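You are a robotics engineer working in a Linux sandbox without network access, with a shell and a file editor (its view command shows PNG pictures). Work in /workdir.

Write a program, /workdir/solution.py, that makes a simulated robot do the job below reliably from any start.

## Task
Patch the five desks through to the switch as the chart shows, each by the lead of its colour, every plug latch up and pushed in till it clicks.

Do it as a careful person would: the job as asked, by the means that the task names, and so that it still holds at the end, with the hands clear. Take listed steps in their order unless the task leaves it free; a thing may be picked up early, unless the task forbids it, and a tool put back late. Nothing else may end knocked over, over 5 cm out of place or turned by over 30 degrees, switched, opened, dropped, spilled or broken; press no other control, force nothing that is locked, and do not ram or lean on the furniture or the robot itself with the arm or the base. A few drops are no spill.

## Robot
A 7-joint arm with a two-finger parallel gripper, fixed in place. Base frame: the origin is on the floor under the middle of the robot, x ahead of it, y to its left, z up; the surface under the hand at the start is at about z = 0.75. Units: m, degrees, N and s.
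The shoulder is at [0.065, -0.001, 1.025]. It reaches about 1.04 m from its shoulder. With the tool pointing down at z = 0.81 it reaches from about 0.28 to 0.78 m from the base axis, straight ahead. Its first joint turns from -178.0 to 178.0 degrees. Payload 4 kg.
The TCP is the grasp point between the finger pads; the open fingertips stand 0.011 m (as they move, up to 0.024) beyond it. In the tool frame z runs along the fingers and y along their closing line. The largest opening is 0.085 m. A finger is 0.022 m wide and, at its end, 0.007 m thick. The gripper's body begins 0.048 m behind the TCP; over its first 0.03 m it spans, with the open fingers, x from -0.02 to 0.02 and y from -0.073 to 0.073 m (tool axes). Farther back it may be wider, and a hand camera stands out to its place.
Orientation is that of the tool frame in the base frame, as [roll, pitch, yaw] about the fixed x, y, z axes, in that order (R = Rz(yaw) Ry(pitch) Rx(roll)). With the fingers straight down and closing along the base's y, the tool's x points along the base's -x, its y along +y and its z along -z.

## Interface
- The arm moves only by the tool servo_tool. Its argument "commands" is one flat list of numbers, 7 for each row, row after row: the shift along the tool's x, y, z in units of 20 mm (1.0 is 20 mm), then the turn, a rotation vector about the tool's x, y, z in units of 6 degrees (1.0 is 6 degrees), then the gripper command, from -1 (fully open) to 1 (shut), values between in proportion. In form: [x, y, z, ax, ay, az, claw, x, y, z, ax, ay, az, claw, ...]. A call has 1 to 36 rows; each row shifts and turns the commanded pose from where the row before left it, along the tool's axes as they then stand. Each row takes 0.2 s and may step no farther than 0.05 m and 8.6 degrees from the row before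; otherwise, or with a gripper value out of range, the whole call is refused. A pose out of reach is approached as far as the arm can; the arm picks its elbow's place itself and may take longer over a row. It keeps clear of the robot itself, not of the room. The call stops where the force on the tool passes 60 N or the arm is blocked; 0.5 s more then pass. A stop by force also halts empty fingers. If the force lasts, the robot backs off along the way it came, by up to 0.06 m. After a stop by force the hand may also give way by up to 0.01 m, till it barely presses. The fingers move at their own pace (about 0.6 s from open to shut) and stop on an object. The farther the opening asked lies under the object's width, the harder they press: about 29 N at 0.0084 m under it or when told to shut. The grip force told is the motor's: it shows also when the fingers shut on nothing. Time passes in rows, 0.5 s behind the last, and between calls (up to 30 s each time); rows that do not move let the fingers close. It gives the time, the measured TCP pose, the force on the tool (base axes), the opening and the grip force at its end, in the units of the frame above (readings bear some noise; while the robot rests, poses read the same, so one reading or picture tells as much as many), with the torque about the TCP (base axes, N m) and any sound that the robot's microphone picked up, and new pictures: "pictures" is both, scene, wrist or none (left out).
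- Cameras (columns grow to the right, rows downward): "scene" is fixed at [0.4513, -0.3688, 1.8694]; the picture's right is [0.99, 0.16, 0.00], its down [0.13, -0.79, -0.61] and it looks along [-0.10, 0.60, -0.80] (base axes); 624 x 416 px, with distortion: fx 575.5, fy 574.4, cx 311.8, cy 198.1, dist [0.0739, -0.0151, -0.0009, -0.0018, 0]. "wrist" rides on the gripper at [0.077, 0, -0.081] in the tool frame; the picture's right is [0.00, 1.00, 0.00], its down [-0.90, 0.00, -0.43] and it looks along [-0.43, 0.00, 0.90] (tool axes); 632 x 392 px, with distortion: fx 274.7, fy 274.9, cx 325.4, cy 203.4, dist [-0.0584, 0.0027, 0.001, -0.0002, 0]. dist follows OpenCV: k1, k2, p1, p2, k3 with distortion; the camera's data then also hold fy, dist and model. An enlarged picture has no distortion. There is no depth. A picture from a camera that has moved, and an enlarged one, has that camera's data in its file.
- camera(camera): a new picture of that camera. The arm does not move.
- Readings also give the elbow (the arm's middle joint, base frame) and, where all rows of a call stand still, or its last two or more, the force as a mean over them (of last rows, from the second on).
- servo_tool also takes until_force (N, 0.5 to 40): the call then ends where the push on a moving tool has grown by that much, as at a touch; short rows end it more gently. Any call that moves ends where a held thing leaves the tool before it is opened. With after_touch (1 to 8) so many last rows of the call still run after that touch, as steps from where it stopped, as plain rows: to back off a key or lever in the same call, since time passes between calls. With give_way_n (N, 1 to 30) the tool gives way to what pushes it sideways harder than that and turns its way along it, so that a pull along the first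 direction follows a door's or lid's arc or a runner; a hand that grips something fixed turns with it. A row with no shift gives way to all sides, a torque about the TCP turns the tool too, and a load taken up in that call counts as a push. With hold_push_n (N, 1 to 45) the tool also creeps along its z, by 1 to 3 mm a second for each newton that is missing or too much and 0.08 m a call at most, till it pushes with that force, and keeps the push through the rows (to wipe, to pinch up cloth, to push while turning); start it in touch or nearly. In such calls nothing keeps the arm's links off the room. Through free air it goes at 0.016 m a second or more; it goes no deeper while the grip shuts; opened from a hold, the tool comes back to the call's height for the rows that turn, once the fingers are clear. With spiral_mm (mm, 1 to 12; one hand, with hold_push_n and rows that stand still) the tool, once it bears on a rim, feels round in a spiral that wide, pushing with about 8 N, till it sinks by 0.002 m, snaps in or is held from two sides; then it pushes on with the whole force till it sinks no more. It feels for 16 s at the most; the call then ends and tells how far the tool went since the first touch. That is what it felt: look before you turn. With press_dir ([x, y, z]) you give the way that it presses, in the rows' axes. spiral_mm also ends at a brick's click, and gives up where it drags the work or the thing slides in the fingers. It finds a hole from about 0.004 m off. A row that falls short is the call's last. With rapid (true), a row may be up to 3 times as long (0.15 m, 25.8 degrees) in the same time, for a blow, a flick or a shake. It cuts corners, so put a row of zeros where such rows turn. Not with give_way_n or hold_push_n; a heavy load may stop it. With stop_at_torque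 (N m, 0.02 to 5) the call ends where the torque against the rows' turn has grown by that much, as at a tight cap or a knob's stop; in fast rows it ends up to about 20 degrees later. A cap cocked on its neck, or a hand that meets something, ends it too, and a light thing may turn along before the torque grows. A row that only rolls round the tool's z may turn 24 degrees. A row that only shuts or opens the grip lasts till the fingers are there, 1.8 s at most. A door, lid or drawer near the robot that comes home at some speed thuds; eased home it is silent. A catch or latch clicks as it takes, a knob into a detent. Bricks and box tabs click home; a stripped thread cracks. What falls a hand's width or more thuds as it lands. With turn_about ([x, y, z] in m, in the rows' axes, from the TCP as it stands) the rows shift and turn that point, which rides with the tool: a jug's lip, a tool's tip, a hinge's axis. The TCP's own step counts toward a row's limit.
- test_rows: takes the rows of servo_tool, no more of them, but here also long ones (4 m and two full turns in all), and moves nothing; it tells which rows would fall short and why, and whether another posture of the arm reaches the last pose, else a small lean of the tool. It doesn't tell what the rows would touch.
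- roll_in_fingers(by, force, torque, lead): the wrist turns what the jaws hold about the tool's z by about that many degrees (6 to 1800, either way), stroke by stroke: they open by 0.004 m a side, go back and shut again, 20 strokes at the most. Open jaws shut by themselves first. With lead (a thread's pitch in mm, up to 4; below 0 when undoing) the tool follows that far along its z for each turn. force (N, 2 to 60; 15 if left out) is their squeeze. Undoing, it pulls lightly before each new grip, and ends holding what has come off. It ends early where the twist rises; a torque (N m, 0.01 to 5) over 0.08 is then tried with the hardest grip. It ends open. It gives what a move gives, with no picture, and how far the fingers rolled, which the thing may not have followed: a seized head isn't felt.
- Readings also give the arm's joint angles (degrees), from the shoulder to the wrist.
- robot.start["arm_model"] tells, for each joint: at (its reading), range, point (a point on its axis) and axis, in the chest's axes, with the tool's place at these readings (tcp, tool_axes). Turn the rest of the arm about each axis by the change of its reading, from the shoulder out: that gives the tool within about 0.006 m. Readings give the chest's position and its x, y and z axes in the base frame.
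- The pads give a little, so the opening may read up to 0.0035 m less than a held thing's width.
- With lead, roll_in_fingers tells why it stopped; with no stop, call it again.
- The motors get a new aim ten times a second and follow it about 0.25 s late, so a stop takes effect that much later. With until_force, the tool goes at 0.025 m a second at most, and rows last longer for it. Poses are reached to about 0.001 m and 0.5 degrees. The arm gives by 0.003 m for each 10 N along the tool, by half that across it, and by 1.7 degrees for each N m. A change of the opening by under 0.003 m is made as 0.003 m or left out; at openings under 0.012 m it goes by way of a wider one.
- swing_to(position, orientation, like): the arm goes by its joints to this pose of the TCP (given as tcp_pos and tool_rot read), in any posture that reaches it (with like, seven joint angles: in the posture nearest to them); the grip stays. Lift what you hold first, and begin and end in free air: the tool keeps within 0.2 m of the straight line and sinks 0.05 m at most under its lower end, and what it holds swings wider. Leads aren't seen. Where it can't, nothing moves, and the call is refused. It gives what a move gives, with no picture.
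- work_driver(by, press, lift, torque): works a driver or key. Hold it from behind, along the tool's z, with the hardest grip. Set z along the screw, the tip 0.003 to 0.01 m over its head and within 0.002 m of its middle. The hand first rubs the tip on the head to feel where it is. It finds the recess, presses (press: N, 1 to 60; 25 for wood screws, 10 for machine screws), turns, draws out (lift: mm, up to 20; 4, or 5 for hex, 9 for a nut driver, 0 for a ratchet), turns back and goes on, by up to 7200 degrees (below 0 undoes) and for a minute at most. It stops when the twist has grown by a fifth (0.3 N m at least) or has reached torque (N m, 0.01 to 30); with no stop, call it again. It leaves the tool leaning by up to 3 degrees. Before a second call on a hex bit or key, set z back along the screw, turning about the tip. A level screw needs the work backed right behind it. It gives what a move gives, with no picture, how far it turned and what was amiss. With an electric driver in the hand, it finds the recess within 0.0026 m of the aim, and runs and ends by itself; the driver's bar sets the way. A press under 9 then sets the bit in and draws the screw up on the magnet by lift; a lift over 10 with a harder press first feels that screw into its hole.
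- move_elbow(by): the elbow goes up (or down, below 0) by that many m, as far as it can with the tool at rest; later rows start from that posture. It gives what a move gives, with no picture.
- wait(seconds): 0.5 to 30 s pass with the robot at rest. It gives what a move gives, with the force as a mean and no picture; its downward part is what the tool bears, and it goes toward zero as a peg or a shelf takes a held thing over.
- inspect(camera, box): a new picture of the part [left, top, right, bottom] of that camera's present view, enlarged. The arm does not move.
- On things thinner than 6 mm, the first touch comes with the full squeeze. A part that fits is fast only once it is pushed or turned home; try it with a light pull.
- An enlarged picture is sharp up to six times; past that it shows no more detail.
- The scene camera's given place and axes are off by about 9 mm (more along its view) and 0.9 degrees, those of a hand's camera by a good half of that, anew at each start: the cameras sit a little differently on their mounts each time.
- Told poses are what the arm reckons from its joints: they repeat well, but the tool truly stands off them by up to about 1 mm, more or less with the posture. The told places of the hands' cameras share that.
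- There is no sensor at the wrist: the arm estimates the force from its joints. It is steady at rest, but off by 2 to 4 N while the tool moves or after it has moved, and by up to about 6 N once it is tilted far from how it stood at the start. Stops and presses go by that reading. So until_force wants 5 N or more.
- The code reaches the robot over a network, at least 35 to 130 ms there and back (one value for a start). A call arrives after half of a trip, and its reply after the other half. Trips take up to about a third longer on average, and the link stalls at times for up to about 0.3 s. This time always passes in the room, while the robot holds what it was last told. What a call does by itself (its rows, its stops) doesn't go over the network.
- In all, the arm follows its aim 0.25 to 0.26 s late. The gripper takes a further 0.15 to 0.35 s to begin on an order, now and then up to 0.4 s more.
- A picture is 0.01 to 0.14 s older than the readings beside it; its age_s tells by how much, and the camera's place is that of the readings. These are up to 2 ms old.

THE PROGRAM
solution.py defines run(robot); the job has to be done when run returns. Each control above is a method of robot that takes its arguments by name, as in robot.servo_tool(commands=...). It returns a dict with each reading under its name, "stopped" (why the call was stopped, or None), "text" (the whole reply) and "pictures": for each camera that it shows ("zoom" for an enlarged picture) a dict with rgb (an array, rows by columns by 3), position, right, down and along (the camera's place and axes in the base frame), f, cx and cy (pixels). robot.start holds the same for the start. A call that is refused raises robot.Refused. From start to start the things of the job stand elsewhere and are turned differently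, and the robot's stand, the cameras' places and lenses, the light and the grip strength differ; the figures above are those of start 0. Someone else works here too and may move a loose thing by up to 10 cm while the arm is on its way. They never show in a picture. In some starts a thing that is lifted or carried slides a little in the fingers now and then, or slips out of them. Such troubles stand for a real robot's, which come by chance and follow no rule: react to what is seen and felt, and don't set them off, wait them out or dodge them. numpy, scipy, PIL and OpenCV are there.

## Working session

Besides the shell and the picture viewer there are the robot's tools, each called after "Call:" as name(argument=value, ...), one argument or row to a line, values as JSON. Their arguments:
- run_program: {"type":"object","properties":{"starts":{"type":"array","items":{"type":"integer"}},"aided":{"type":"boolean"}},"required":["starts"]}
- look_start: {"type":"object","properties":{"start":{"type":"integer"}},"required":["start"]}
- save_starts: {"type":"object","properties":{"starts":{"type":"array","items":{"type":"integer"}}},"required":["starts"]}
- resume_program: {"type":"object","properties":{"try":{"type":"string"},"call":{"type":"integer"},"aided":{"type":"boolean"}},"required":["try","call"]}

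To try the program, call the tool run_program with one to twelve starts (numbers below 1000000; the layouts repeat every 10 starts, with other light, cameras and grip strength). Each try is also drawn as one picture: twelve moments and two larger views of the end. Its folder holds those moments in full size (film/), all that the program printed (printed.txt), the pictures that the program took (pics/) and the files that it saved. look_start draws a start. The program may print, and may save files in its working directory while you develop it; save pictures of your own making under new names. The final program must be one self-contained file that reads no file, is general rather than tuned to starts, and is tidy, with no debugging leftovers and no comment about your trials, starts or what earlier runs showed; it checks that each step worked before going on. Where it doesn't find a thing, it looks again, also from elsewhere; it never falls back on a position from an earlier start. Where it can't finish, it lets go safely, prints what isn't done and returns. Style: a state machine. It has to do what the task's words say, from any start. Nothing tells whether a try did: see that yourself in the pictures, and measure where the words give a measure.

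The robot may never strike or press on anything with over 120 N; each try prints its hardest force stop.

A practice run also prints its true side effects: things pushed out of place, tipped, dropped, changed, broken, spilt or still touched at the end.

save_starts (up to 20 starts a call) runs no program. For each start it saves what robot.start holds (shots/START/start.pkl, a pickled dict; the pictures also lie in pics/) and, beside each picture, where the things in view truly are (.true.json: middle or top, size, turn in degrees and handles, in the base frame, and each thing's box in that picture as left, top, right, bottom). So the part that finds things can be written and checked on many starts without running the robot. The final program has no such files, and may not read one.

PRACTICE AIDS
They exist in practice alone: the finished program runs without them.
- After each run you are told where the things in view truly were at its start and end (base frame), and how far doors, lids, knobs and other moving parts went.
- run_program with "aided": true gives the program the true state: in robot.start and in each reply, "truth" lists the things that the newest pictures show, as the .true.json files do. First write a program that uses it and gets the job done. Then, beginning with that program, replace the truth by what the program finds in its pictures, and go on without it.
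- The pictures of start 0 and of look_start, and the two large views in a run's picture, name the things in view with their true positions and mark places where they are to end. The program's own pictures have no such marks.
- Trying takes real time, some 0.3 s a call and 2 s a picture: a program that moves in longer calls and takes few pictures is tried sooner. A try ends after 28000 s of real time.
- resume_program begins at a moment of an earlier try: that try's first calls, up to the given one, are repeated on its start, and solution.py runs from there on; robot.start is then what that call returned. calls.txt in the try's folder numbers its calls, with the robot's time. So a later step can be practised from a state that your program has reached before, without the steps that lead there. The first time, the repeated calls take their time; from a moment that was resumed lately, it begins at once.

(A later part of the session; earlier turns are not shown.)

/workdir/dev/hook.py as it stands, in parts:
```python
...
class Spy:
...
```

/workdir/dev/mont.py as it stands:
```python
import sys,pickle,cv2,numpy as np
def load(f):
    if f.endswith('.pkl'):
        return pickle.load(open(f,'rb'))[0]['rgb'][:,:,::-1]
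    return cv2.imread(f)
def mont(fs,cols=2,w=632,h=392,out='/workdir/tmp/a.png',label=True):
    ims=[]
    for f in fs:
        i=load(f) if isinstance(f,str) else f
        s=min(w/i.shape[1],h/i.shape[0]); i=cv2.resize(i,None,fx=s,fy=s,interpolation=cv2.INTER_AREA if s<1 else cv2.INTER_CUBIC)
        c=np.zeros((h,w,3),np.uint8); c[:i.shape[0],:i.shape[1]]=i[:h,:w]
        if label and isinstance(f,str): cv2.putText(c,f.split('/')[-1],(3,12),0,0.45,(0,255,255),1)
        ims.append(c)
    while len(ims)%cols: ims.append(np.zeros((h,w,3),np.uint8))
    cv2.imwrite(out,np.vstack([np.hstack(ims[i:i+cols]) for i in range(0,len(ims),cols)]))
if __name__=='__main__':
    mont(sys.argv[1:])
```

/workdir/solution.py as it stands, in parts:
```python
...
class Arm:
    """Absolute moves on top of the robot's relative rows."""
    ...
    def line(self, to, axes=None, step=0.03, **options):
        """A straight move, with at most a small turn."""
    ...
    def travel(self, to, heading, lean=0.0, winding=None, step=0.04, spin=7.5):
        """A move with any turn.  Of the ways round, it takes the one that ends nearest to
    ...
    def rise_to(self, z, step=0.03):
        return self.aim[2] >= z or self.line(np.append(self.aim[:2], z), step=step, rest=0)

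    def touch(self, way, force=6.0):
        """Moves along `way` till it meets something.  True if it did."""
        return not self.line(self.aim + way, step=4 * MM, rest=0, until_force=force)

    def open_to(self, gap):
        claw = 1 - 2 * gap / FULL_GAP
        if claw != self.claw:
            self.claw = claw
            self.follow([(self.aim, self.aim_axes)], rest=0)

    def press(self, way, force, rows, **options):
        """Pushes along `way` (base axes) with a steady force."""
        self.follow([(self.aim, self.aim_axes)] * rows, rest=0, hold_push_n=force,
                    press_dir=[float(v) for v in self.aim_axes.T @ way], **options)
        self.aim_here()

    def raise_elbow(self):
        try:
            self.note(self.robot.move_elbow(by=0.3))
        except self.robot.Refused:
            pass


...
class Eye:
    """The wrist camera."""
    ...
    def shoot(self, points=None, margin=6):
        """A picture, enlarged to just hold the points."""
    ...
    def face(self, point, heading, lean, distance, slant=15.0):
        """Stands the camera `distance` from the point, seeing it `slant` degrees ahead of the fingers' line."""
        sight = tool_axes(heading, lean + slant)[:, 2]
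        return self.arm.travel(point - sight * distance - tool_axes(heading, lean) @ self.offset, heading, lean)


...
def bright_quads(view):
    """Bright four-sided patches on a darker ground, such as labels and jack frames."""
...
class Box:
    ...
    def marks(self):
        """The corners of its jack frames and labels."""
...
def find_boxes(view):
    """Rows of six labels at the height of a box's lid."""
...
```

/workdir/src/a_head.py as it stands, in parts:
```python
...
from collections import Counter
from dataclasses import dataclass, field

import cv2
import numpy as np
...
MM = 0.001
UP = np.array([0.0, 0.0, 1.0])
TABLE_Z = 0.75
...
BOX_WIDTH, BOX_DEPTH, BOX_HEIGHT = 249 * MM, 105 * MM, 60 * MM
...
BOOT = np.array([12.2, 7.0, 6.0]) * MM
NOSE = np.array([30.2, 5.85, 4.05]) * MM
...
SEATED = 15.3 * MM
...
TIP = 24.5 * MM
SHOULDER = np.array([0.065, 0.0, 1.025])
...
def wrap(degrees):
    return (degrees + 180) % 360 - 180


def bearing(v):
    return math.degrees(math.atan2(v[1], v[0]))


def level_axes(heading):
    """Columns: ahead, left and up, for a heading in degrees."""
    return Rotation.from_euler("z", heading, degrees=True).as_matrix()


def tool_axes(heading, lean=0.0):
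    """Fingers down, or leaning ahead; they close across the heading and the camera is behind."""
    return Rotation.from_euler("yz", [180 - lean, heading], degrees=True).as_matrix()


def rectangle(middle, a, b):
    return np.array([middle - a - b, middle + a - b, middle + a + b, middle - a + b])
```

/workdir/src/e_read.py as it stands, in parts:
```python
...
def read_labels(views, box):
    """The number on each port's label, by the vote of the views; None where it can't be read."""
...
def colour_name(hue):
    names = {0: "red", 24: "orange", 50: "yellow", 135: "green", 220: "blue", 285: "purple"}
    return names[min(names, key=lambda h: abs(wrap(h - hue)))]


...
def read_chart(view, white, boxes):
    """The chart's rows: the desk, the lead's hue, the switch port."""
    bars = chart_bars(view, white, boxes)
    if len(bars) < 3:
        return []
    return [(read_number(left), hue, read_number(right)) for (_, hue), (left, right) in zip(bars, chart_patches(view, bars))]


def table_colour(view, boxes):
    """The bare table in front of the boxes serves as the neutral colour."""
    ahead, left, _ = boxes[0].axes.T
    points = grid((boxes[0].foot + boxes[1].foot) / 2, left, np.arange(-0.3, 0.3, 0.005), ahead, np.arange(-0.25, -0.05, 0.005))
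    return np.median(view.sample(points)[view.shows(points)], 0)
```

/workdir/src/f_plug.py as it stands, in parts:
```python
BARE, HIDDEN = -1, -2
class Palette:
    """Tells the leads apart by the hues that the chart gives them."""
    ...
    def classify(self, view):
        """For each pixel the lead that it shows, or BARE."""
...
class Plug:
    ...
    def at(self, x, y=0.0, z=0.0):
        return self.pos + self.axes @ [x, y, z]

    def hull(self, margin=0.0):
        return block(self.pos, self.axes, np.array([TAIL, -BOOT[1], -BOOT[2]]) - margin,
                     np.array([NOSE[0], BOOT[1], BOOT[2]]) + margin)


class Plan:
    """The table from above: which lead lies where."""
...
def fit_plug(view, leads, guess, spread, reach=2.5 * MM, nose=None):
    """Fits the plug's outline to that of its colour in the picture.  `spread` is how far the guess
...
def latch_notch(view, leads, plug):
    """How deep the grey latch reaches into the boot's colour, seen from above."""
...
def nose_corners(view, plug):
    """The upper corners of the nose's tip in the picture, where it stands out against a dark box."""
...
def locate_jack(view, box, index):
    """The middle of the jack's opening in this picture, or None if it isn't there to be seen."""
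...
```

```bash
cd /workdir && cat src/f_plug.py dev/hook.py dev/lib.py dev/e6.py
```

```text
BARE, HIDDEN = -1, -2


class Palette:
    """Tells the leads apart by the hues that the chart gives them."""

    def __init__(self, white, hues):
        self.white, self.hues = white, np.array(hues)

    def classify(self, view):
        """For each pixel the lead that it shows, or BARE."""
        hue, saturation, chroma = colour_of(cv2.GaussianBlur(view.rgb, (0, 0), 0.7), self.white)
        off = np.abs(wrap(hue[..., None] - self.hues))
        lead = off.argmin(2)
        # Green is the palest lead, and shadows tend to blue.
        least = np.where(np.abs(self.hues - 140) < 40, 0.2, 0.3)[lead]
        vivid = (off.min(2) < 30) & (saturation > least) & (chroma > 0.07)
        leads = np.full(lead.shape, BARE, np.int16)
        for k in range(len(self.hues)):
            own = np.where(vivid & (lead == k), chroma, 0)
            leads[own > 0.48 * cv2.dilate(own, np.ones((7, 7)))] = k
        return leads


def paint_hull(image, pixels, value):
    hull = cv2.convexHull(np.clip(pixels, -5000, 5000).round().astype(np.int32))
    cv2.fillConvexPoly(image, hull, value)


def block(middle, axes, low, high):
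    """The eight corners of a cuboid that is given in local coordinates."""
    return middle + np.array([[x, y, z] for x in (low[0], high[0]) for y in (low[1], high[1])
                              for z in (low[2], high[2])]) @ axes.T


@dataclass(eq=False)
class Plug:
    lead: int
    pos: np.ndarray
    axes: np.ndarray
    score: float = 0.0

    @property
    def heading(self):
        return bearing(self.axes[:, 0])

    def at(self, x, y=0.0, z=0.0):
        return self.pos + self.axes @ [x, y, z]

    def hull(self, margin=0.0):
        return block(self.pos, self.axes, np.array([TAIL, -BOOT[1], -BOOT[2]]) - margin,
                     np.array([NOSE[0], BOOT[1], BOOT[2]]) + margin)


class Plan:
    """The table from above: which lead lies where."""

    def __init__(self, views, palette, boxes, seated, middle, axes, reach, cell):
        self.middle, self.axes, self.cell = np.append(middle[:2], boxes[0].foot[2] + 7 * MM), axes, cell
        xs, ys = (np.arange(-r, r, cell) for r in reach)
        self.corner = np.array([xs[0], ys[0]])
        points = grid(self.middle, axes[:, 0], xs, axes[:, 1], ys)
        self.leads = np.full(points.shape[:2], HIDDEN, np.int16)
        for view in views:
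            leads = palette.classify(view)
            for solid in [box.corners() for box in boxes] + [plug.hull(1.5 * MM) for plug in seated]:
                paint_hull(leads, view.project(solid), HIDDEN)
            pixels = view.project(points).astype(np.float32)
            seen = cv2.remap(leads, pixels[..., 0], pixels[..., 1], cv2.INTER_NEAREST, borderValue=HIDDEN)
            self.leads = np.where(self.leads == HIDDEN, seen, self.leads)
        behind = (points - boxes[0].foot) @ boxes[0].axes[:, 0] > BOX_DEPTH
        self.leads[behind] = HIDDEN
        self.plugs = [plug for lead in range(len(palette.hues)) for plug in self.search(lead)]

    def cells(self, points):
        return ((np.asarray(points) - self.middle) @ self.axes[:, :2] - self.corner) / self.cell

    def lookup(self, points, image=None):
        image = self.leads if image is None else image
        column, row = np.moveaxis(np.round(self.cells(points)).astype(int), -1, 0)
        return image[np.clip(row, 0, image.shape[0] - 1), np.clip(column, 0, image.shape[1] - 1)]

    def search(self, lead):
        """The plugs of one lead: a coloured boot, its tail behind, and no colour beside or ahead."""
        def patch(xs, ys):
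            return np.array([[x, y, 0] for x in xs for y in ys]) * MM

        own = cv2.GaussianBlur(np.float32(self.leads == lead), (0, 0), 0.9 * MM / self.cell)
        maybe = own + 0.5 * cv2.GaussianBlur(np.float32((self.leads != lead) & (self.leads != BARE)), (0, 0), 0.9 * MM / self.cell)
        size, stride = round(11 * MM / self.cell), round(1.5 * MM / self.cell)
        likely = (cv2.blur(maybe, (size, size)) > 0.62) & (cv2.blur(own, (2 * size, 2 * size)) > 0.2)
        spots = (np.argwhere(likely[::stride, ::stride])[:, ::-1] * stride * self.cell + self.corner) @ self.axes[:, :2].T + self.middle
        if not len(spots):
            return []
        parts = [(patch(range(-10, 11, 4), (-5.5, -2, 2, 5.5)), maybe, 1.0),
                 (patch(range(-30, -13, 3), (-1, 1)), maybe, 0.4),
                 (patch((15.5, 19, 23, 27), (-4, 0, 4)), own, -0.5),
                 (patch((-9, -3, 3, 9), (-10, 10)), own, -0.5),
                 (patch((-19, -23), (-6.5, 6.5)), own, -0.3)]
        headings = np.arange(0, 360, 5)
        scores = np.array([sum(weight * self.lookup(spots[:, None] + points @ level_axes(heading).T, image).mean(1)
                               for points, image, weight in parts) for heading in headings]) / 1.4
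        plugs = []
        while scores.max() > 0.58:
            turn, spot = np.unravel_index(scores.argmax(), scores.shape)
            plugs.append(Plug(lead, spots[spot] - UP * MM, level_axes(headings[turn]), scores.max()))
            local = (spots - spots[spot]) @ plugs[-1].axes
            scores[:, (np.abs(local[:, 0]) < 24 * MM) & (np.abs(local[:, 1]) < 10 * MM)] = 0
        return plugs


def boot_shapes():
    """Points on the skin of the boot, of its tail and of the first bit of cable: three convex parts."""
    radius = 1.5 * MM
    ball = np.array([unit(np.array(v) - 1.0) for v in np.ndindex(3, 3, 3) if v != (1, 1, 1)]) * radius
    boot = (block(np.zeros(3), np.eye(3), radius - BOOT, BOOT - radius)[:, None] + ball).reshape(-1, 3)
    turn = np.linspace(0, 2 * np.pi, 16, endpoint=False)

    def ring(x, r):
        return np.column_stack([np.full(16, x), r * np.cos(turn), r * np.sin(turn)])

    return [boot, np.vstack([ring(-BOOT[0], 4.8 * MM), ring(TAIL, 3.2 * MM)]),
            np.vstack([ring(TAIL, 2.3 * MM), ring(TAIL - 12 * MM, 2.3 * MM)])]


BOOT_SHAPES = boot_shapes()


def outside(pixels, shape):
    """How far the pixels lie outside the convex hull of the shape; below zero inside."""
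    hull = shape[cv2.convexHull(shape.astype(np.float32), returnPoints=False)[:, 0]]
    edge = np.roll(hull, -1, 0) - hull
    normal = edge[:, ::-1] * [1, -1] / np.linalg.norm(edge, axis=1, keepdims=True)
    return (pixels @ normal.T - (hull * normal).sum(1)).max(1)


def fit_plug(view, leads, guess, spread, reach=2.5 * MM, nose=None):
    """Fits the plug's outline to that of its colour in the picture.  `spread` is how far the guess
    may be off (three shifts, three turns, in its own axes); `nose` may give the pixels of the upper
    corners of its tip.  The score is the share of the boot's outline that the picture bears out."""
    def posed(x):
        return Plug(guess.lead, guess.at(*x[:3]), guess.axes @ Rotation.from_rotvec(x[3:]).as_matrix())

    def distances(x, pixels):
        plug = posed(x)
        return np.min([outside(pixels, view.project(plug.pos + s @ plug.axes.T)) for s in BOOT_SHAPES], 0) + 0.5

    def residuals(x, pixels, scale):
        parts = [distances(x, pixels) / scale, 3 * x / spread]
        if nose is not None:
            miss = view.project([posed(x).at(NOSE[0], y, NOSE[2]) for y in (NOSE[1], -NOSE[1])]) - nose
            parts.append(np.tile(miss.ravel(), 40) / scale)
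        return np.concatenate(parts)

    own = np.uint8(leads == guess.lead)
    outlines, _ = cv2.findContours(cv2.morphologyEx(own, cv2.MORPH_CLOSE, np.ones((3, 3))), cv2.RETR_EXTERNAL, cv2.CHAIN_APPROX_NONE)
    if not outlines:
        return Plug(guess.lead, guess.pos, guess.axes)
    rim = np.concatenate(outlines)[:, 0]
    foreign = cv2.dilate(np.uint8((leads >= 0) & (leads != guess.lead)), np.ones((5, 5)))
    rim = rim[(foreign[rim[:, 1], rim[:, 0]] == 0) & (rim > 0).all(1) & (rim < np.array(own.shape[::-1]) - 1).all(1)].astype(float)
    pixel = np.linalg.norm(guess.pos - view.pos) / view.f
    x = np.zeros(6)
    for limit in (reach, reach / 2, 0.7 * MM):
        near = rim[np.abs(distances(x, rim)) * pixel < limit]
        x = least_squares(residuals, x, args=(near, max(0.8, limit / pixel / 5)), loss="cauchy",
                          x_scale=np.repeat([MM, 0.05], 3), diff_step=None, max_nfev=12).x
    plug = posed(x)
    outline = cv2.convexHull(view.project(plug.pos + BOOT_SHAPES[0] @ plug.axes.T).astype(np.float32))
    on_boot = np.abs(outside(rim, outline[:, 0].astype(float)) + 0.5) * pixel < 0.5 * MM
    plug.score = on_boot.sum() / cv2.arcLength(outline, True)
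    return plug


def latch_notch(view, leads, plug):
    """How deep the grey latch reaches into the boot's colour, seen from above."""
    xs, ys = np.arange(6, 16, 0.1) * MM, np.array([-4.5, -4, -3.5, -1, 0, 1, 3.5, 4, 4.5]) * MM
    own = view.sample(grid(plug.at(0, 0, BOOT[2]), plug.axes[:, 0], xs, plug.axes[:, 1], ys), np.float32(leads == plug.lead))
    front = np.array([xs[np.nonzero(row > 0.5)[0][-1]] if row.max() > 0.5 else xs[0] for row in own])
    left, middle, right = np.median(front.reshape(3, 3), 1)
    return min(left, right) - middle


def nose_corners(view, plug):
    """The upper corners of the nose's tip in the picture, where it stands out against a dark box."""
    grey = view.rgb.mean(2)
    top, (ahead, left, _) = plug.at(0, 0, NOSE[2]), plug.axes.T
    steps, inside = np.arange(-3.5, 3.5, 0.05) * MM, np.arange(-4.5, 4.6, 0.5) * MM
    profile = view.sample(grid(top, ahead, NOSE[0] + steps, left, inside), grey).mean(0)
    if profile[:20].mean() < 1.4 * profile.min():
        return None
    tip = NOSE[0] + edge_between(ndimage.gaussian_filter1d(profile, 2), steps)
    steps, inside = np.arange(-1.2, 1.2, 0.03) * MM, tip - np.arange(1, 4, 0.25) * MM
    corners = []
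    for side in (left, -left):
        profile = view.sample(grid(top, side, NOSE[1] + steps, ahead, inside), grey).mean(0)
        corners.append(top + ahead * tip + side * (NOSE[1] + edge_between(ndimage.gaussian_filter1d(profile, 2), steps)))
    return view.project(corners)


def locate_jack(view, box, index):
    """The middle of the jack's opening in this picture, or None if it isn't there to be seen."""
    def pattern(y, z):
        frame = (np.abs(y) < FRAME_SIZE[0] / 2) & (np.abs(z + JACK_HEIGHT - FRAME_HEIGHT) < FRAME_SIZE[1] / 2)
        opening = (np.abs(y) < 6.55 * MM) & (np.abs(z) < 4.55 * MM)
        notch = (np.abs(y) < 2.85 * MM) & (np.abs(z - 6.6 * MM) < 1.3 * MM)
        return cv2.GaussianBlur(np.float32(frame & ~opening & ~notch), (0, 0), 1.5)

    cell, play = 0.1 * MM, 40
    ys, zs = np.arange(-75 - play, 76 + play) * cell, np.arange(-20 - play, 119 + play) * cell
    seen = view.sample(grid(box.port(index), box.axes[:, 1], ys, UP, zs), np.log(view.rgb.mean(2) + 8))
    likeness = cv2.matchTemplate(seen, pattern(*np.meshgrid(ys[play:-play], zs[play:-play])), cv2.TM_CCOEFF_NORMED)
    _, best, _, (column, row) = cv2.minMaxLoc(likeness)
    return box.port(index) + (box.axes[:, 1] * (column - play) + UP * (row - play)) * cell if best > 0.6 else None



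# ---------------------------------------------------------------- development only
import pickle, time
class Spy:
    def __init__(s, robot):
        s._r = robot; s.start = robot.start; s.Refused = robot.Refused; s.n = 0; s.truth = robot.start.get('truth'); s.log = open('log.pkl', 'wb'); s.last = robot.start; s.tag=''
    def __getattr__(s, name):
        def call(**k):
            rep = getattr(s._r, name)(**k); s.n += 1
            if 'tcp_pos' in rep: s.last = rep
            if rep.get('pictures') and 'truth' in rep: s.truth = rep['truth']
            pickle.dump((s.n, name, k, s.tag, {a: b for a, b in rep.items() if a != 'text'}), s.log); s.log.flush()
            if rep['stopped'] and 'as much as was asked' not in rep['stopped']: print(f'   [{s.n}] STOP', rep['stopped'][:110])
            if rep.get('heard'): print(f'   [{s.n}] heard', rep['heard'], rep.get('contact_force'))
            return rep
        return call
import glob,pickle,sys,time,json
sys.path.insert(0,'/workdir/dev')
from mont import mont
for f in sorted(glob.glob('/workdir/src/*.py')): exec(compile(open(f).read(),f,'exec'))
def log(run):
    out=[];f=open(f'/workdir/runs/{run}/log.pkl','rb')
    while True:
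        try: out.append(pickle.load(f))
        except Exception: return out
def pics(run):
    L=log(run);out=[];last=None
    for n,name,k,tag,rep in L:
        if 'tcp_pos' in rep:last=rep
        for c,p in (rep.get('pictures') or {}).items(): out.append(dict(n=n,tag=tag,pic=p,rep=last,truth=rep.get('truth')))
    return out
def cal(run):
    d=pickle.load(open(f'/workdir/runs/{run}/cal.pkl','rb'));return d[0],[Box(*x) for x in d[1]]
def bgr(a): return np.clip(a,0,255).astype(np.uint8)[:,:,::-1].copy()
COL=[(0,200,230),(200,80,20),(30,30,200),(60,160,40),(0,120,255)]
def draw_plan(pl):
    im=np.full(pl.leads.shape+(3,),200,np.uint8);im[pl.leads==HIDDEN]=60
    for k in range(5):im[pl.leads==k]=COL[k]
    for p in pl.plugs:
        q=pl.cells([p.at(x,y) for x,y in((-BOOT[0],-BOOT[1]),(BOOT[0],-BOOT[1]),(NOSE[0],0),(BOOT[0],BOOT[1]),(-BOOT[0],BOOT[1]))])
        cv2.polylines(im,[q.round().astype(np.int32)],True,(0,0,0))
    im=np.ascontiguousarray(im.transpose(1,0,2)[::-1,::-1])
    return im
def draw_plug(im,v,p,col=(0,255,255)):
    for s in BOOT_SHAPES+[block(np.zeros(3),np.eye(3),[BOOT[0],-NOSE[1],NOSE[2]],NOSE)]:
        h=cv2.convexHull(v.project(p.pos+s@p.axes.T).astype(np.float32))
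        cv2.polylines(im,[(h*16).astype(np.int32)],True,col,1,cv2.LINE_AA,4)
    return im
def run(robot):
    robot=Spy(robot);arm=Arm(robot);eye=Eye(robot,arm)
    arm.open_to(0.024);print(arm.joints);arm.raise_elbow();print(arm.joints,arm.pos-arm.aim)
    az=bearing(arm.pos-SHOULDER);boxes=[]
    for a in sorted([-45,-15,15,45,75,105],key=lambda a:abs(a-az)):
        eye.face(SHOULDER*[1,1,0]+level_axes(a)@[0.60,0,0.81],a-10,15,0.38)
        v=eye.shoot();new=find_boxes(v);print(a,arm.joints,new)
        for b in new:
            if all(np.linalg.norm(b.foot-o.foot)>0.1 for o in boxes):boxes.append(b)
        if len(boxes)>=2:break
    boxes.sort(key=lambda b:-bearing(b.foot))
    views=[(v,bright_quads(v))]
    mid=(boxes[0].foot+boxes[1].foot)/2
    for tgt,h,l,d in [(0,-5,25,.27),(0,-50,10,.30),(1,-60,10,.30),(1,-15,-5,.28),(1,-15,40,.26),(0,-10,40,.26),(0,-5,-5,.28)]:
        b=boxes[tgt];eye.face(b.foot+UP*0.045,b.heading+h,l,d)
        v=eye.shoot(b.marks(),20);views.append((v,bright_quads(v)));t=time.time()
        eye.mount,boxes,cnt,miss=calibrate(views,boxes,eye.mount)
        print(arm.joints,np.round(eye.mount[:3]*1e3,1),np.round(np.degrees(eye.mount[3:]),2),[(np.round(b.foot,4).tolist(),round(b.heading,2)) for b in boxes],cnt,round(miss,2),round(time.time()-t,1))
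    pickle.dump((eye.mount,[(b.foot,b.heading) for b in boxes]),open('cal.pkl','wb'))
    mid=(boxes[0].foot+boxes[1].foot)/2;h=boxes[0].heading;A=level_axes(h)
    eye.face(mid+A@[0.17,0,0.13],h,45,0.42,18);print(arm.pos,arm.joints)
    eye.shoot(rectangle(mid+A@[0.17,0,0.13],A@[0,0.2,0],A@[0.06,0,0.12]))
    arm.travel(mid+A@[-0.21,0,0.33],h);print(arm.pos,arm.joints)
    eye.shoot()
    for s in(-1,1): eye.shoot(rectangle(mid+A@[-0.17,s*0.18,0],A@[0,0.2,0],A@[0.17,0,0]))
    for t in robot.truth or []:
        if 'plug' in t['name']: print(t['name'],np.round((np.array(t['centre'])-mid)@A,3),round(wrap(t['yaw']+90-h)),round(min(b.distance(t['centre']) for b in boxes),3))
```

```bash
cd /workdir && cat dev/mont.py && ls shots/0 shots/0/pics runs/007_start2 runs/007_start2/pics | head -90; python3 -c "
import json
d=json.load(open('shots/0/pics/000_scene.true.json'))
print(json.dumps(d)[:4000])"; nproc
```

```text
import sys,pickle,cv2,numpy as np
def load(f):
    if f.endswith('.pkl'):
        return pickle.load(open(f,'rb'))[0]['rgb'][:,:,::-1]
    return cv2.imread(f)
def mont(fs,cols=2,w=632,h=392,out='/workdir/tmp/a.png',label=True):
    ims=[]
    for f in fs:
        i=load(f) if isinstance(f,str) else f
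        s=min(w/i.shape[1],h/i.shape[0]); i=cv2.resize(i,None,fx=s,fy=s,interpolation=cv2.INTER_AREA if s<1 else cv2.INTER_CUBIC)
        c=np.zeros((h,w,3),np.uint8); c[:i.shape[0],:i.shape[1]]=i[:h,:w]
        if label and isinstance(f,str): cv2.putText(c,f.split('/')[-1],(3,12),0,0.45,(0,255,255),1)
        ims.append(c)
    while len(ims)%cols: ims.append(np.zeros((h,w,3),np.uint8))
    cv2.imwrite(out,np.vstack([np.hstack(ims[i:i+cols]) for i in range(0,len(ims),cols)]))
if __name__=='__main__':
    mont(sys.argv[1:])
runs/007_start2:
cal.pkl
calls.txt
film
film.png
log.pkl
pics
printed.txt
solution.py

runs/007_start2/pics:
000_scene.json
000_scene.png
000_wrist.json
000_wrist.png
005_zoom.json
005_zoom.png
007_zoom.json
007_zoom.png
010_zoom.json
010_zoom.png
012_zoom.json
012_zoom.png
014_zoom.json
014_zoom.png
017_zoom.json
017_zoom.png
020_zoom.json
020_zoom.png
022_zoom.json
022_zoom.png
025_zoom.json
025_zoom.png
027_zoom.json
027_zoom.png
030_zoom.json
030_zoom.png
032_zoom.json
032_zoom.png
033_zoom.json
033_zoom.png
034_zoom.json
034_zoom.png

shots/0:
pics
start.pkl

shots/0/pics:
000_scene.json
000_scene.png
000_scene.true.json
000_wrist.json
000_wrist.png
000_wrist.true.json
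{"time_s": 0.0, "things": [{"name": "yellow patch lead", "centre": [0.587, 0.305, 0.753], "corners": [[0.474, 0.374, 0.756], [0.664, 0.212, 0.752], [0.689, 0.239, 0.752], [0.494, 0.411, 0.756]], "top_z": 0.756, "box": [370, 220, 466, 310]}, {"name": "yellow plug", "centre": [0.453, 0.385, 0.756], "size": [0.014, 0.012, 0.053], "yaw": 62.0, "tilt": 90, "foot_top_z": [0.75, 0.762], "box": [350, 219, 371, 234]}, {"name": "yellow plug", "centre": [0.472, 0.422, 0.756], "size": [0.014, 0.012, 0.053], "yaw": 62.0, "tilt": 90, "foot_top_z": [0.75, 0.762], "box": [360, 207, 381, 222]}, {"name": "blue patch lead", "centre": [0.447, 0.111, 0.753], "corners": [[0.502, 0.0, 0.752], [0.525, 0.015, 0.752], [0.389, 0.235, 0.756], [0.354, 0.212, 0.756]], "top_z": 0.756, "box": [307, 280, 382, 399]}, {"name": "blue plug", "centre": [0.34, 0.232, 0.756], "size": [0.014, 0.012, 0.053], "yaw": 34.0, "tilt": 90, "foot_top_z": [0.75, 0.762], "box": [295, 268, 309, 289]}, {"name": "blue plug", "centre": [0.375, 0.255, 0.756], "size": [0.014, 0.012, 0.053], "yaw": 34.0, "tilt": 90, "foot_top_z": [0.75, 0.762], "box": [313, 260, 327, 281]}, {"name": "red patch lead", "centre": [0.26, 0.569, 0.753], "corners": [[0.159, 0.635, 0.752], [0.346, 0.461, 0.756], [0.374, 0.491, 0.756], [0.178, 0.661, 0.752]], "top_z": 0.756, "box": [257, 129, 333, 196]}, {"name": "red plug", "centre": [0.363, 0.444, 0.756], "size": [0.014, 0.012, 0.053], "yaw": -133.0, "tilt": 90, "foot_top_z": [0.75, 0.762], "box": [319, 195, 335, 211]}, {"name": "red plug", "centre": [0.392, 0.475, 0.756], "size": [0.014, 0.012, 0.053], "yaw": -133.0, "tilt": 90, "foot_top_z": [0.75, 0.762], "box": [332, 186, 349, 202]}, {"name": "green patch lead", "centre": [0.116, 0.514, 0.753], "corners": [[-0.003, 0.545, 0.752], [0.234, 0.444, 0.756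], [0.25, 0.483, 0.756], [0.008, 0.576, 0.752]], "top_z": 0.756, "box": [187, 144, 281, 196]}, {"name": "green plug", "centre": [0.257, 0.434, 0.756], "size": [0.014, 0.012, 0.053], "yaw": -112.0, "tilt": 90, "foot_top_z": [0.75, 0.762], "box": [272, 194, 292, 207]}, {"name": "green plug", "centre": [0.272, 0.473, 0.756], "size": [0.014, 0.012, 0.053], "yaw": -112.0, "tilt": 90, "foot_top_z": [0.75, 0.762], "box": [281, 182, 301, 195]}, {"name": "orange patch lead", "centre": [0.147, 0.363, 0.752], "corners": [[0.029, 0.396, 0.747], [0.264, 0.292, 0.756], [0.28, 0.33, 0.756], [0.047, 0.422, 0.751]], "top_z": 0.756, "box": [184, 194, 282, 251]}, {"name": "orange plug", "centre": [0.287, 0.282, 0.756], "size": [0.014, 0.012, 0.053], "yaw": -113.0, "tilt": 90, "foot_top_z": [0.75, 0.762], "box": [272, 249, 293, 263]}, {"name": "orange plug", "centre": [0.303, 0.321, 0.756], "size": [0.014, 0.012, 0.053], "yaw": -113.0, "tilt": 90, "foot_top_z": [0.75, 0.762], "box": [282, 236, 303, 250]}]}
2
```

View /workdir/start0/pics/000_scene.png

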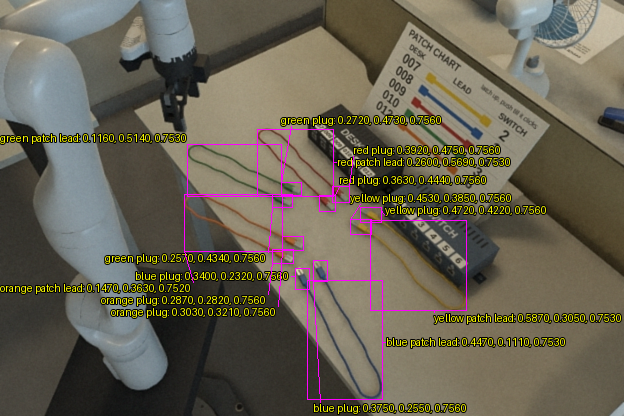

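```bash
cd /workdir && cat dev/e5.py; cat runs/006_start0/printed.txt | cut -c1-260 | head -70; cat runs/007_start2/printed.txt | cut -c1-220
```

```text
def run(robot):
    a=Arm(robot)
    B={'D':(0.3752,0.563,0.788),'S':(0.5887,0.3506,0.7885)}
    def jack(b,i):
        cx,cy,yaw=B[b];n=np.array([np.cos(yaw),np.sin(yaw),0]);t=np.array([n[1],-n[0],0])
        return np.array([cx,cy,0.780])+t*(i-2.5)*0.0381,n,t,math.degrees(yaw)
    a.gap(0.028)
    c=[0.392,0.475];h=-43
    d=np.array([math.cos(math.radians(h)),math.sin(math.radians(h)),0])
    g=np.array([c[0],c[1],0.7755])-d*0.005
    goh(a,g+[0,0,0.1],h)
    a.go(g+[0,0,0.02]);a.go(g-[0,0,0.01],until_force=6);print('touch',a.p);zt=a.p[2];a.go(a.cp+[0,0,0.001])
    a.gap(0.0);zg=a.p[2];zoom_at(a,'heldz',a.p+a.R@[-0.008,0,0.019],4)
    a.go(g+[0,0,0.06],step=0.015)
    J,n,t,yaw=jack('D',2)
    P=J-n*(0.0315+0.005);P[2]=zg+0.024
    goh(a,P-n*0.03+[0,0,0.04],yaw,short=True,step=0.02,turn=5)
    a.go(P-n*0.01+[0,0,0.04]);a.pic('up');zoom_at(a,'upz',J,2)
    a.go(P-n*0.01);zoom_at(a,'z',J,4)
    F=np.array([n,t,[0,0,1]])
    for dy,dz in [(y,0) for y in(-3,-2,-1,0,1,2,3)]+[(0,z) for z in(-3,-2,-1,1,2,3)]+[(y,z) for y in(-1.5,1.5) for z in (-1.5,1.5)]:
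        Q=P+t*dy*1e-3+[0,0,dz*1e-3]
        a.go(Q);p1=F@(a.p-P)*1e3
        rep=a.go(Q+n*0.012,step=0.002,until_force=6)
        print(dy,dz,np.round(p1,1),np.round(F@(a.p-P)*1e3,1),np.round(F@rep['contact_force'],1),bool(rep['stopped']),rep['tool_rot'],[k for k in rep if 'sound' in k])
        zoom_at(a,f't{dy}_{dz}',J,4)
        a.go(Q)
    a.go(P+t*0.002+[0,0,0.002]);a.go(a.cp+n*0.01,step=0.002,until_force=6)
    rep=a.take(robot.servo_tool(commands=[0,0,0,0,0,0,1]*10,hold_push_n=25,spiral_mm=5,press_dir=[-1,0,0]));print(rep['text']);print(rep.keys());a.sync()
    print(np.round(F@(a.p-P)*1e3,1))
    zoom_at(a,'in',J,4)
    a.gap(0.028);a.go(a.p+[0,0,0.08]);a.pic('after');zoom_at(a,'afterz',J,3)
    goh(a,[0.42,0.40,1.05],35);a.pic('ov')
    print([t for t in robot.camera(camera='wrist')['truth'] if 'red plug' in t['name']])
gap 0.028 0.0279 0.0 [0.1048, 0.3613, 1.1053] [-0.1, 0.0, 0.1]
touch [0.3883 0.4779 0.775 ]
gap 0.0 0.0141 28.3 [0.3885, 0.4783, 0.7761] [0.0, 0.7, 1.6]
-3 0 [-0.4 -3.  -0.4] [ 4.5 -3.  -0.5] [ 0.1 -0.6  0.7] True [-179.6, -0.4, -135.0] []
-2 0 [ 0.3 -1.9 -0.2] [ 4.6 -1.7  0. ] [-0.5 -1.2  1.1] True [-180.0, -0.3, -135.0] []
-1 0 [-0.4 -1.1 -0.5] [ 8.8 -0.3  0.1] [ 1.2 -1.2  0.6] True [-179.6, -0.2, -135.1] []
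0 0 [ 0.1 -0.3  0.1] [ 8.1 -0.3  0.2] [-0.5 -1.5  2.5] True [-179.6, -0.2, -135.0] []
1 0 [-0.2  1.4 -0.2] [8.8 0.2 0. ] [ 0.2 -3.8  0.1] True [-179.7, -0.2, -134.9] []
2 0 [-0.4  1.5 -0.2] [4.5 1.8 0.1] [-0.2 -0.6  0.7] True [-179.6, -0.2, -135.0] []
3 0 [ 0.3  3.5 -0.1] [4.4 2.6 0. ] [ 0.9 -1.6  0.4] True [-179.6, -0.5, -135.1] []
0 -3 [-0.1 -0.1 -2.7] [ 4.7 -0.2 -3.7] [ 1.1 -1.8  1.1] True [-180.0, -0.2, -135.1] []
0 -2 [ 0.3 -0.2 -2. ] [ 5.2 -0.2 -0.9] [-0.6 -1.3  2.9] True [-180.0, -0.1, -135.1] []
0 -1 [ 0.2  0.1 -1.4] [ 5.6  0.4 -0.4] [ 1.4 -0.8  1.2] True [-180.0, -0.2, -135.1] []
0 1 [-0.  -0.1  1.1] [ 8.5 -0.5 -0.2] [ 0.5 -0.9  0.6] True [-179.7, 0.0, -135.1] []
0 2 [-0.1 -0.1  2.2] [4.4 0.2 2.3] [-0.8 -2.5  1.2] True [-179.7, 0.0, -135.1] []
0 3 [-0.  -0.5  3.3] [ 4.4 -0.2  2.8] [-0.1 -1.8  1.9] True [-179.6, -0.3, -135.1] []
-1.5 -1.5 [ 0.1 -1.7 -1.8] [ 5.2 -1.2 -0.7] [ 1.4 -1.6  1.1] True [-179.9, -0.2, -135.2] []
-1.5 1.5 [ 0.1 -1.4  1.8] [ 6.3 -0.7  0.2] [ 1.3 -1.   0.6] True [-179.9, -0.4, -135.2] []
1.5 -1.5 [-0.5  1.3 -2. ] [ 4.5  1.5 -1.5] [ 0.7 -2.8  2.4] True [-179.8, -0.5, -135.3] []
1.5 1.5 [0.3 1.5 1.4] [4.4 1.9 1.2] [ 1.1 -2.5  1.6] True [-179.9, -0.1, -134.9] []
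time_s: 85.6
tcp_pos: [0.3497, 0.5648, 0.8005]
tool_rot: [-179.8, -3.4, -135.0]
contact_force: [0.3, 1.2, 0.0]
mean force: [-7.38, -6.05, 2.72]
torque: [-0.19, 0.09, 0.18]
finger_gap: 0.0141
grip_force: 28.7
joint angles: [56.6, 61.1, -15.2, 53.2, 13.1, 70.4, 155.8]
elbow: [0.2673, 0.304, 1.2301]
joints allow a turn about the tool's z of: [360.0, -30.0]
the tool went since the first touch: [0.0092, 0.012, -0.0017]
chest position: [-0.0, 0.0002, 1.0248]
chest axes: [[1.0, 0.0, 0.0], [0.0, 1.0, 0.0], [0.0, 0.0, 1.0]]
heard: snap
stopped in row 10: it sank and bears again, or is held from two sides; the commanded pose is now the measured one
dict_keys(['stopped', 'text', 'time_s', 'tcp_pos', 'tool_rot', 'contact_force', 'mean force', 'torque', 'finger_gap', 'grip_force', 'joint angles', 'elbow', "joints allow a turn about the tool's z of", 'the tool went since the first touch', 'chest position', '
[19.8 -0.3  0.4]
gap 0.028 0.0279 0.2 [0.3497, 0.5648, 0.8006] [0.7, 1.3, 0.5]
[{'name': 'red plug', 'centre': [0.343, 0.464, 0.756], 'size': [0.014, 0.012, 0.053], 'yaw': -112.0, 'tilt': 90, 'foot_top_z': [0.75, 0.762]}, {'name': 'red plug', 'centre': [0.351, 0.568, 0.78], 'size': [0.014, 0.012, 0.053], 'yaw': -45.0, 'tilt': 89, 'foot_t
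[-47.0, 36.6, -90.0, 82.7, 36.9, 95.8, 141.2]
[-25.8, 15.2, -36.5, 83.4, 9.0, 84.3, 169.3] [ 1.7e-04 -4.0e-05  1.7e-04]
15 [-7.2, 21.2, -38.3, 80.7, 20.1, 69.1, 152.5] [Box(foot=array([0.62667059, 0.32139432, 0.75      ]), heading=45.39558552160941, names=[])]
-15 [-30.3, 19.6, -27.7, 80.6, 15.1, 68.2, 156.2] []
45 [16.4, 23.9, -49.3, 80.5, 26.0, 71.1, 148.2] [Box(foot=array([0.41181931, 0.5348308 , 0.75      ]), heading=45.37532236661312, names=[]), Box(foot=array([0.63135804, 0.31826164, 0.75      ]), heading=45.39427673295942
[37.5, 31.7, -39.9, 94.2, 46.0, 46.1, 122.5] [ 0.5 -8.   3.8] [0.02 0.16 0.3 ] [([0.4059, 0.5294, 0.7501], 45.05), ([0.6183, 0.3172, 0.7501], 45.07)] [18, 6] 0.1 0.1
[52.0, 45.3, -30.7, 53.1, 31.3, 84.6, 98.0] [-2.8 -7.2  5.2] [-0.08  0.18  0.37] [([0.4094, 0.5282, 0.7501], 44.99), ([0.6215, 0.3157, 0.7501], 45.03)] [30, 6] 0.12 0.1
[22.9, 43.5, -29.3, 56.2, 28.7, 80.1, 117.0] [-3.1 -7.3  5.3] [-0.11  0.23  0.33] [([0.4095, 0.5282, 0.7501], 45.05), ([0.6216, 0.316, 0.7501], 45.05)] [30, 12] 0.12 0.1
[28.0, 67.1, -33.7, 5.8, 32.2, 111.8, 175.3] [-3.1 -7.1  5.2] [-0.1   0.22  0.34] [([0.4095, 0.5282, 0.7503], 45.04), ([0.6216, 0.3159, 0.7503], 45.0)] [30, 19] 0.14 0.1
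[-16.5, 45.0, -74.1, 120.3, 102.8, 46.7, 89.7] [-2.8 -6.8  5.3] [-0.05  0.16  0.41] [([0.4096, 0.5283, 0.7501], 44.94), ([0.6217, 0.3158, 0.7501], 44.93)] [30, 31] 0.18 0.1
[31.1, 46.6, -69.6, 112.9, 96.1, 68.9, 68.1] [-2.6 -6.6  5.3] [-0.03  0.12  0.41] [([0.4097, 0.5283, 0.7502], 44.92), ([0.6218, 0.3159, 0.7502], 44.91)] [42, 31] 0.19 0.1
[52.8, 68.6, -70.0, 7.1, 65.8, 113.2, 157.9] [-2.7 -6.5  5.2] [-0.01  0.12  0.41] [([0.4097, 0.5282, 0.7503], 44.92), ([0.6218, 0.3158, 0.7503], 44.91)] [48, 31] 0.18 0.1
[0.4499 0.3594 1.0676] [-19.0, 41.9, -99.6, 113.4, 84.3, 54.0, 112.3]
[0.3658 0.276  1.0802] [-4.2, 43.5, -95.9, 82.7, 44.0, 99.2, 139.5]
yellow plug [-0.044 -0.137  0.006] 69 0.044
yellow plug [-0.017 -0.142  0.006] 78 0.017
blue plug [-0.217 -0.098  0.006] 101 0.217
blue plug [-0.181 -0.07   0.006] 108 0.181
red plug [-0.105  0.112  0.006] -67 0.105
red plug [-0.066  0.129  0.007] -70 0.066
green plug [-0.203  0.146  0.006] -119 0.203
green plug [-0.137  0.116  0.008] -116 0.137
orange plug [-0.274  0.039  0.006] -73 0.274
orange plug [-0.234  0.051  0.006] -73 0.234
```

```bash
cd /workdir && python3 - <<'E'
import re
s=open('src/f_plug.py').read()
s=s.replace("""np.float32((self.leads != lead) & (self.leads != BARE)), (0, 0), 0.9 * MM / self.cell)""","""np.float32((self.leads != lead) & (self.leads >= 0)), (0, 0), 0.9 * MM / self.cell)""")
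open('src/f_plug.py','w').write(s)
s=open('src/a_head.py').read()
s=s.replace("from dataclasses import dataclass, field\n","from dataclasses import dataclass, field\nfrom enum import Enum, auto\n")
open('src/a_head.py','w').write(s)
E
cat > src/h_job.py <<'E'
class State(Enum):
    SURVEY = auto()
    CALIBRATE = auto()
    READ = auto()
    CHOOSE = auto()
    INSPECT = auto()
    GRIP = auto()
    CARRY = auto()
    ALIGN = auto()
    PUSH = auto()
    RELEASE = auto()
    LET_GO = auto()
    RETIRE = auto()
    DONE = auto()


@dataclass(eq=False)
class Socket:
    """A jack that the chart wants filled."""
    lead: int
    box: Box
    index: int
    name: str
    filled: bool = False

    def seat(self):
        return Plug(self.lead, self.box.port(self.index, back=SEATED - NOSE[0]), self.box.axes)


HOVER, STANDOFF, GRIP_AT = 100 * MM, 14 * MM, -2 * MM


class Job:
    def __init__(self, robot):
        self.robot = robot
        self.arm = Arm(robot)
        self.eye = Eye(robot, self.arm)
        self.boxes, self.views, self.sockets = [], [], []
        self.rounds = 0

    def run(self):
        state = State.SURVEY
        while state is not State.DONE:
            state = self.step(state)

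    def step(self, state):
        return getattr(self, state.name.lower())()

    @property
    def table(self):
        return self.boxes[0].foot[2]

    @property
    def heading(self):
        return self.boxes[0].heading

    def spot(self, ahead, left=0.0, up=0.0):
        """A point, from the table's top between the fronts of the two boxes."""
        return (self.boxes[0].foot + self.boxes[1].foot) / 2 + self.boxes[0].axes @ [ahead, left, up]

    def seated(self):
        return [socket.seat() for socket in self.sockets if socket.filled]

    def survey(self):
        self.arm.open_to(22 * MM)
        self.arm.raise_elbow()
        start = bearing(self.arm.pos - SHOULDER)
        for azimuth in sorted(range(-45, 106, 30), key=lambda a: abs(a - start)):
            self.eye.face(SHOULDER * [1, 1, 0] + level_axes(azimuth) @ [0.6, 0, TABLE_Z + BOX_HEIGHT], azimuth - 20, 15, 0.38)
            for box in find_boxes(self.eye.shoot()):
                if all(np.linalg.norm(box.foot - other.foot) > 0.1 for other in self.boxes):
                    self.boxes.append(box)
            if len(self.boxes) == 2:
                self.boxes.sort(key=lambda box: -bearing(box.foot))
                return State.CALIBRATE
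        return State.RETIRE

    def calibrate(self):
        for k, turn, lean, distance, slant in [(0, -15, 25, 0.27, 15), (1, -35, 30, 0.27, 15), (1, -75, 5, 0.30, 12),
                                               (0, -65, 5, 0.30, 12), (0, -165, 0, 0.28, 3), (1, -180, 0, 0.28, 3)]:
            box = self.boxes[k]
            self.eye.face(box.foot + UP * 45 * MM, box.heading + turn, lean, distance, slant)
            view = self.eye.shoot(box.marks(), 20)
            self.views.append((view, bright_quads(view)))
            self.eye.mount, self.boxes, counts, miss = calibrate(self.views, self.boxes, self.eye.mount)
        self.say("calibrated", self.eye.mount, counts, miss)
        return State.READ

    def read(self):
        views = [view for view, _ in self.views]
        for box in self.boxes:
            box.names = read_labels(views, box)
        self.arm.travel(self.spot(-0.2, 0, 0.33), self.heading - 20)
        white = table_colour(self.eye.shoot(), self.boxes)
        middle = self.spot(0.17, 0, 0.14)
        self.eye.face(middle, self.heading - 5, 50, 0.42, 15)
        ahead, left, _ = self.boxes[0].axes.T
        rows = read_chart(self.eye.shoot(rectangle(middle, left * 0.2, ahead * 0.06 + UP * 0.12)), white, self.boxes)
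        self.say("chart", rows, [b.names for b in self.boxes])
        self.palette = Palette(white, [hue for _, hue, _ in rows])
        for lead, (desk, hue, port) in enumerate(rows):
            for name in (desk, port):
                box = next(b for b in self.boxes if name in b.names)
                self.sockets.append(Socket(lead, box, box.names.index(name), f"{colour_name(hue)} lead in {name}"))
        return State.CHOOSE

    def overview(self):
        self.arm.rise_to(self.table + 0.14)
        self.arm.travel(self.spot(-0.125, 0, 0.35), self.heading + 180, winding=0)
        self.arm.raise_elbow()
        ahead, left, _ = self.boxes[0].axes.T
        views = [self.eye.shoot(rectangle(self.spot(-0.15, side * 0.12), left * 0.14, ahead * 0.16)) for side in (1, -1)]
        views.append(self.eye.shoot())
        return Plan(views, self.palette, self.boxes, self.seated(), self.spot(-0.15), self.boxes[0].axes, (0.22, 0.46), MM)

    def choose(self):
        self.rounds += 1
        empty = [socket for socket in self.sockets if not socket.filled]
        if not empty or self.rounds > 14:
            return State.RETIRE
        plan = self.plan = self.overview()
        options = []
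        for lead in {socket.lead for socket in empty}:
            sockets = [socket for socket in empty if socket.lead == lead]
            plugs = [plug for plug in plan.plugs if plug.lead == lead][:len(sockets)]
            sockets.sort(key=lambda s: -bearing(s.box.foot))
            if len(plugs) == 2:
                across = plugs[0].axes[:, 1] + plugs[1].axes[:, 1]
                plugs.sort(key=lambda p: -p.pos @ across)
            for plug, socket in zip(plugs, sockets):
                room = min(box.distance(plug.pos) for box in self.boxes)
                if room > 0.05 and (plug.lead, round(plug.pos[0], 2)) not in self.bad:
                    options.append((room - 0.06 * (len(sockets) == 1), plug, socket))
        if not options:
            return State.RETIRE
        _, self.plug, self.socket = min(options, key=lambda o: o[0])
        return State.INSPECT

    bad = set()

    def inspect(self):
        plug, box = self.plug, self.socket.box
        last = wrap(box.heading - bearing(box.port(self.socket.index) - SHOULDER) + 180)
        back = wrap(plug.heading - box.heading) + wrap(bearing(box.port(self.socket.index) - SHOULDER) - bearing(plug.pos - SHOULDER))
        self.winding = min((last - 360, last, last + 360), key=lambda w: max(abs(w), abs(w + back)))
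        self.arm.travel(np.append(plug.pos[:2], self.table + HOVER + 0.03), plug.heading, winding=self.winding + back)
        self.arm.line(np.append(plug.at(10 * MM)[:2], self.table + HOVER), rest=2)
        view = self.eye.shoot(rectangle(plug.pos, plug.axes[:, 0] * 50 * MM, plug.axes[:, 1] * 50 * MM))
        plan = Plan([view], self.palette, self.boxes, self.seated(), plug.pos, plug.axes, (60 * MM, 60 * MM), 0.5 * MM)
        found = [p for p in plan.plugs if p.lead == plug.lead and np.linalg.norm(p.pos - plug.pos) < 12 * MM]
        if not found:
            return State.CHOOSE
        leads = self.palette.classify(view)
        self.plug = fit_plug(view, leads, found[0], np.array([5 * MM, 5 * MM, 1.5 * MM, 0.1, 0.1, 0.2]))
        self.say("near", self.plug, latch_notch(view, leads, self.plug))
        return State.GRIP

    def grip(self):
        arm, plug = self.arm, self.plug
        arm.open_to(22 * MM)
        low = np.append(plug.at(GRIP_AT)[:2], self.table + TIP)
        arm.line(low + UP * 50 * MM, tool_axes(plug.heading), rest=0)
        if not arm.line(low + UP * 18 * MM, step=10 * MM, rest=0, until_force=8) or not arm.touch(-UP * 22 * MM):
            return State.LET_GO
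        self.say("touched", arm.pos - low)
        if arm.pos[2] - low[2] > 6.5 * MM:
            return State.LET_GO
        arm.line(arm.aim + UP * MM)
        arm.open_to(0)
        self.say("shut", arm.gap, arm.pos - low)
        if abs(arm.gap - 2 * BOOT[1]) > 1.2 * MM:
            return State.LET_GO
        local = arm.axes.T @ (np.append(plug.pos[:2], self.table + BOOT[2]) - arm.pos)
        self.held = local * [1, 0, 1], tool_axes(0).T
        return State.CARRY

    def in_hand(self):
        return Plug(self.plug.lead, self.arm.pos + self.arm.axes @ self.held[0], self.arm.axes @ self.held[1])

    def pose_for(self, tip):
        """The tool's pose that has the held plug square to the jack, its tip at that point."""
        box = self.socket.box
        axes = box.axes @ self.held[1].T
        return tip - box.axes[:, 0] * NOSE[0] - axes @ self.held[0], axes

    def carry(self):
        arm, box = self.arm, self.socket.box
        self.jack = box.port(self.socket.index)
        pos, axes = self.pose_for(self.jack - box.axes[:, 0] * STANDOFF)
        high = self.table + HOVER
        arm.rise_to(high, step=0.015)
        if not arm.travel(np.append(pos[:2], high), box.heading, winding=self.winding, step=0.02, spin=6):
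            return State.LET_GO
        arm.line(pos, axes, step=0.015, rest=2)
        return State.ALIGN

    def align(self):
        arm, box = self.arm, self.socket.box
        guess = self.in_hand()
        frame = rectangle(self.jack, box.axes[:, 1] * 13 * MM, UP * 15 * MM)
        view = self.eye.shoot(np.vstack([guess.hull(3 * MM), frame]))
        leads = self.palette.classify(view)
        nose = nose_corners(view, guess)
        plug = fit_plug(view, leads, guess, np.array([3 * MM, 1 * MM, 1.5 * MM, 0.02, 0.08, 0.02]), nose=nose)
        jack = locate_jack(view, box, self.socket.index)
        self.say("align", plug, guess, nose, jack)
        if plug.score < 0.2:
            return State.LET_GO
        self.held = arm.axes.T @ (plug.pos - arm.pos), arm.axes.T @ plug.axes
        if jack is not None:
            self.jack = jack
        return State.PUSH

    def depth(self):
        return (self.in_hand().at(NOSE[0]) - self.jack) @ self.socket.box.axes[:, 0]

    def push(self):
        arm, ahead = self.arm, self.socket.box.axes[:, 0]
        arm.heard = ""
        arm.line(*self.pose_for(self.jack - ahead * 5 * MM), step=5 * MM)
        arm.touch(ahead * (SEATED + 6 * MM))
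        self.say("met", self.depth())
        if self.depth() < 2 * MM:
            arm.press(ahead, 20, 10, spiral_mm=5)
            self.say("spiral", self.depth())
        for force in (15, 22, 28):
            if "snap" in arm.heard:
                break
            arm.press(ahead, force, 8)
            self.say("pressed", force, self.depth(), arm.force @ ahead)
        self.socket.filled = "snap" in arm.heard
        return State.RELEASE

    def release(self):
        self.arm.open_to(22 * MM)
        self.arm.line(self.arm.aim - self.socket.box.axes[:, 0] * 3 * MM + UP * 5 * MM, rest=0)
        return State.CHOOSE

    def let_go(self):
        self.bad.add((self.plug.lead, round(self.plug.pos[0], 2)))
        self.arm.open_to(22 * MM)
        return State.CHOOSE

    def retire(self):
        self.overview()
        for socket in self.sockets:
            if not socket.filled:
                print("Not done:", socket.name)
        return State.DONE

    def say(self, *what):
        pass


def run(robot):
    Job(robot).run()
E
cat > dev/trace.py <<'E'
np.set_printoptions(precision=4, suppress=True, linewidth=200)
def _fmt(x):
    if isinstance(x, Plug):
        r = Rotation.from_matrix(x.axes).as_euler('ZYX', degrees=True)
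        return f'P{x.lead}({x.pos[0]:.4f},{x.pos[1]:.4f},{x.pos[2]:.4f} y{r[0]:.1f} p{r[1]:.1f} r{r[2]:.1f} s{x.score:.2f})'
    if isinstance(x, (float, np.floating)): return f'{x:.4f}'
    return str(x).replace('\n', '')
class Dev(Job):
    def say(s, *w): print('   ', f'[{s.robot.n}]', *[_fmt(x) for x in w])
    def step(s, state):
        s.robot.tag = state.name
        if state is State.INSPECT: print(f'[{s.robot.n}] t={s.robot.last["time_s"]:.0f}', s.socket.name, _fmt(s.plug))
        pickle.dump((s.robot.n, state.name, {k: (dict(v.__dict__) if isinstance(v, Plug) else v) for k, v in s.__dict__.items() if k in ('plug', 'held', 'jack')},
                     [(k.lead, s.boxes.index(k.box), k.index, k.filled, k is getattr(s, 'socket', None)) for k in s.sockets]), s.states); s.states.flush()
        new = Job.step(s, state)
        if state is State.READ and new is State.CHOOSE:
            pickle.dump((s.eye.mount, [(b.foot, b.heading) for b in s.boxes], s.palette.white, s.palette.hues), open('cal.pkl', 'wb'))
        if state in (State.INSPECT, State.ALIGN) and s.robot.truth:
            ref = s.plug if state is State.INSPECT else s.in_hand()
            c = [t for t in s.robot.truth if 'plug' in t['name'] and t['name'].split()[0] == colour_name(s.palette.hues[ref.lead])]
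            if c:
                t = min(c, key=lambda t: np.linalg.norm(t['centre'] - ref.pos))
                print('        truth-est', np.round((t['centre'] - ref.at(3.9e-3)) @ ref.axes * 1e3, 1), 'yaw', round(wrap(t['yaw'] + 90 - ref.heading), 1), 'tilt', t['tilt'], 'q', s.arm.joints)
        if new.value != state.value + 1 and not (state is State.RELEASE and new is State.CHOOSE): print(f'    [{s.robot.n}] {state.name} -> {new.name}')
        return new
def run(robot):
    j = Dev(Spy(robot)); j.states = open('states.pkl', 'wb'); j.run(); print('time', j.robot.last['time_s'], 'calls', j.robot.n)
E
cat > build.sh <<'E'
#!/bin/bash
# usage: build.sh [extra dev files]
cd /workdir
python3 - "$@" <<'P'
import sys,glob
parts=[open(f).read().strip('\n') for f in sorted(glob.glob('src/*.py'))+sys.argv[1:]]
open('solution.py','w').write('\n\n\n'.join(parts)+'\n')
compile(open('solution.py').read(),'solution.py','exec')
P
E
chmod +x build.sh; ./build.sh dev/hook.py dev/trace.py; wc -l solution.py
```

```text
1040 solution.py
```

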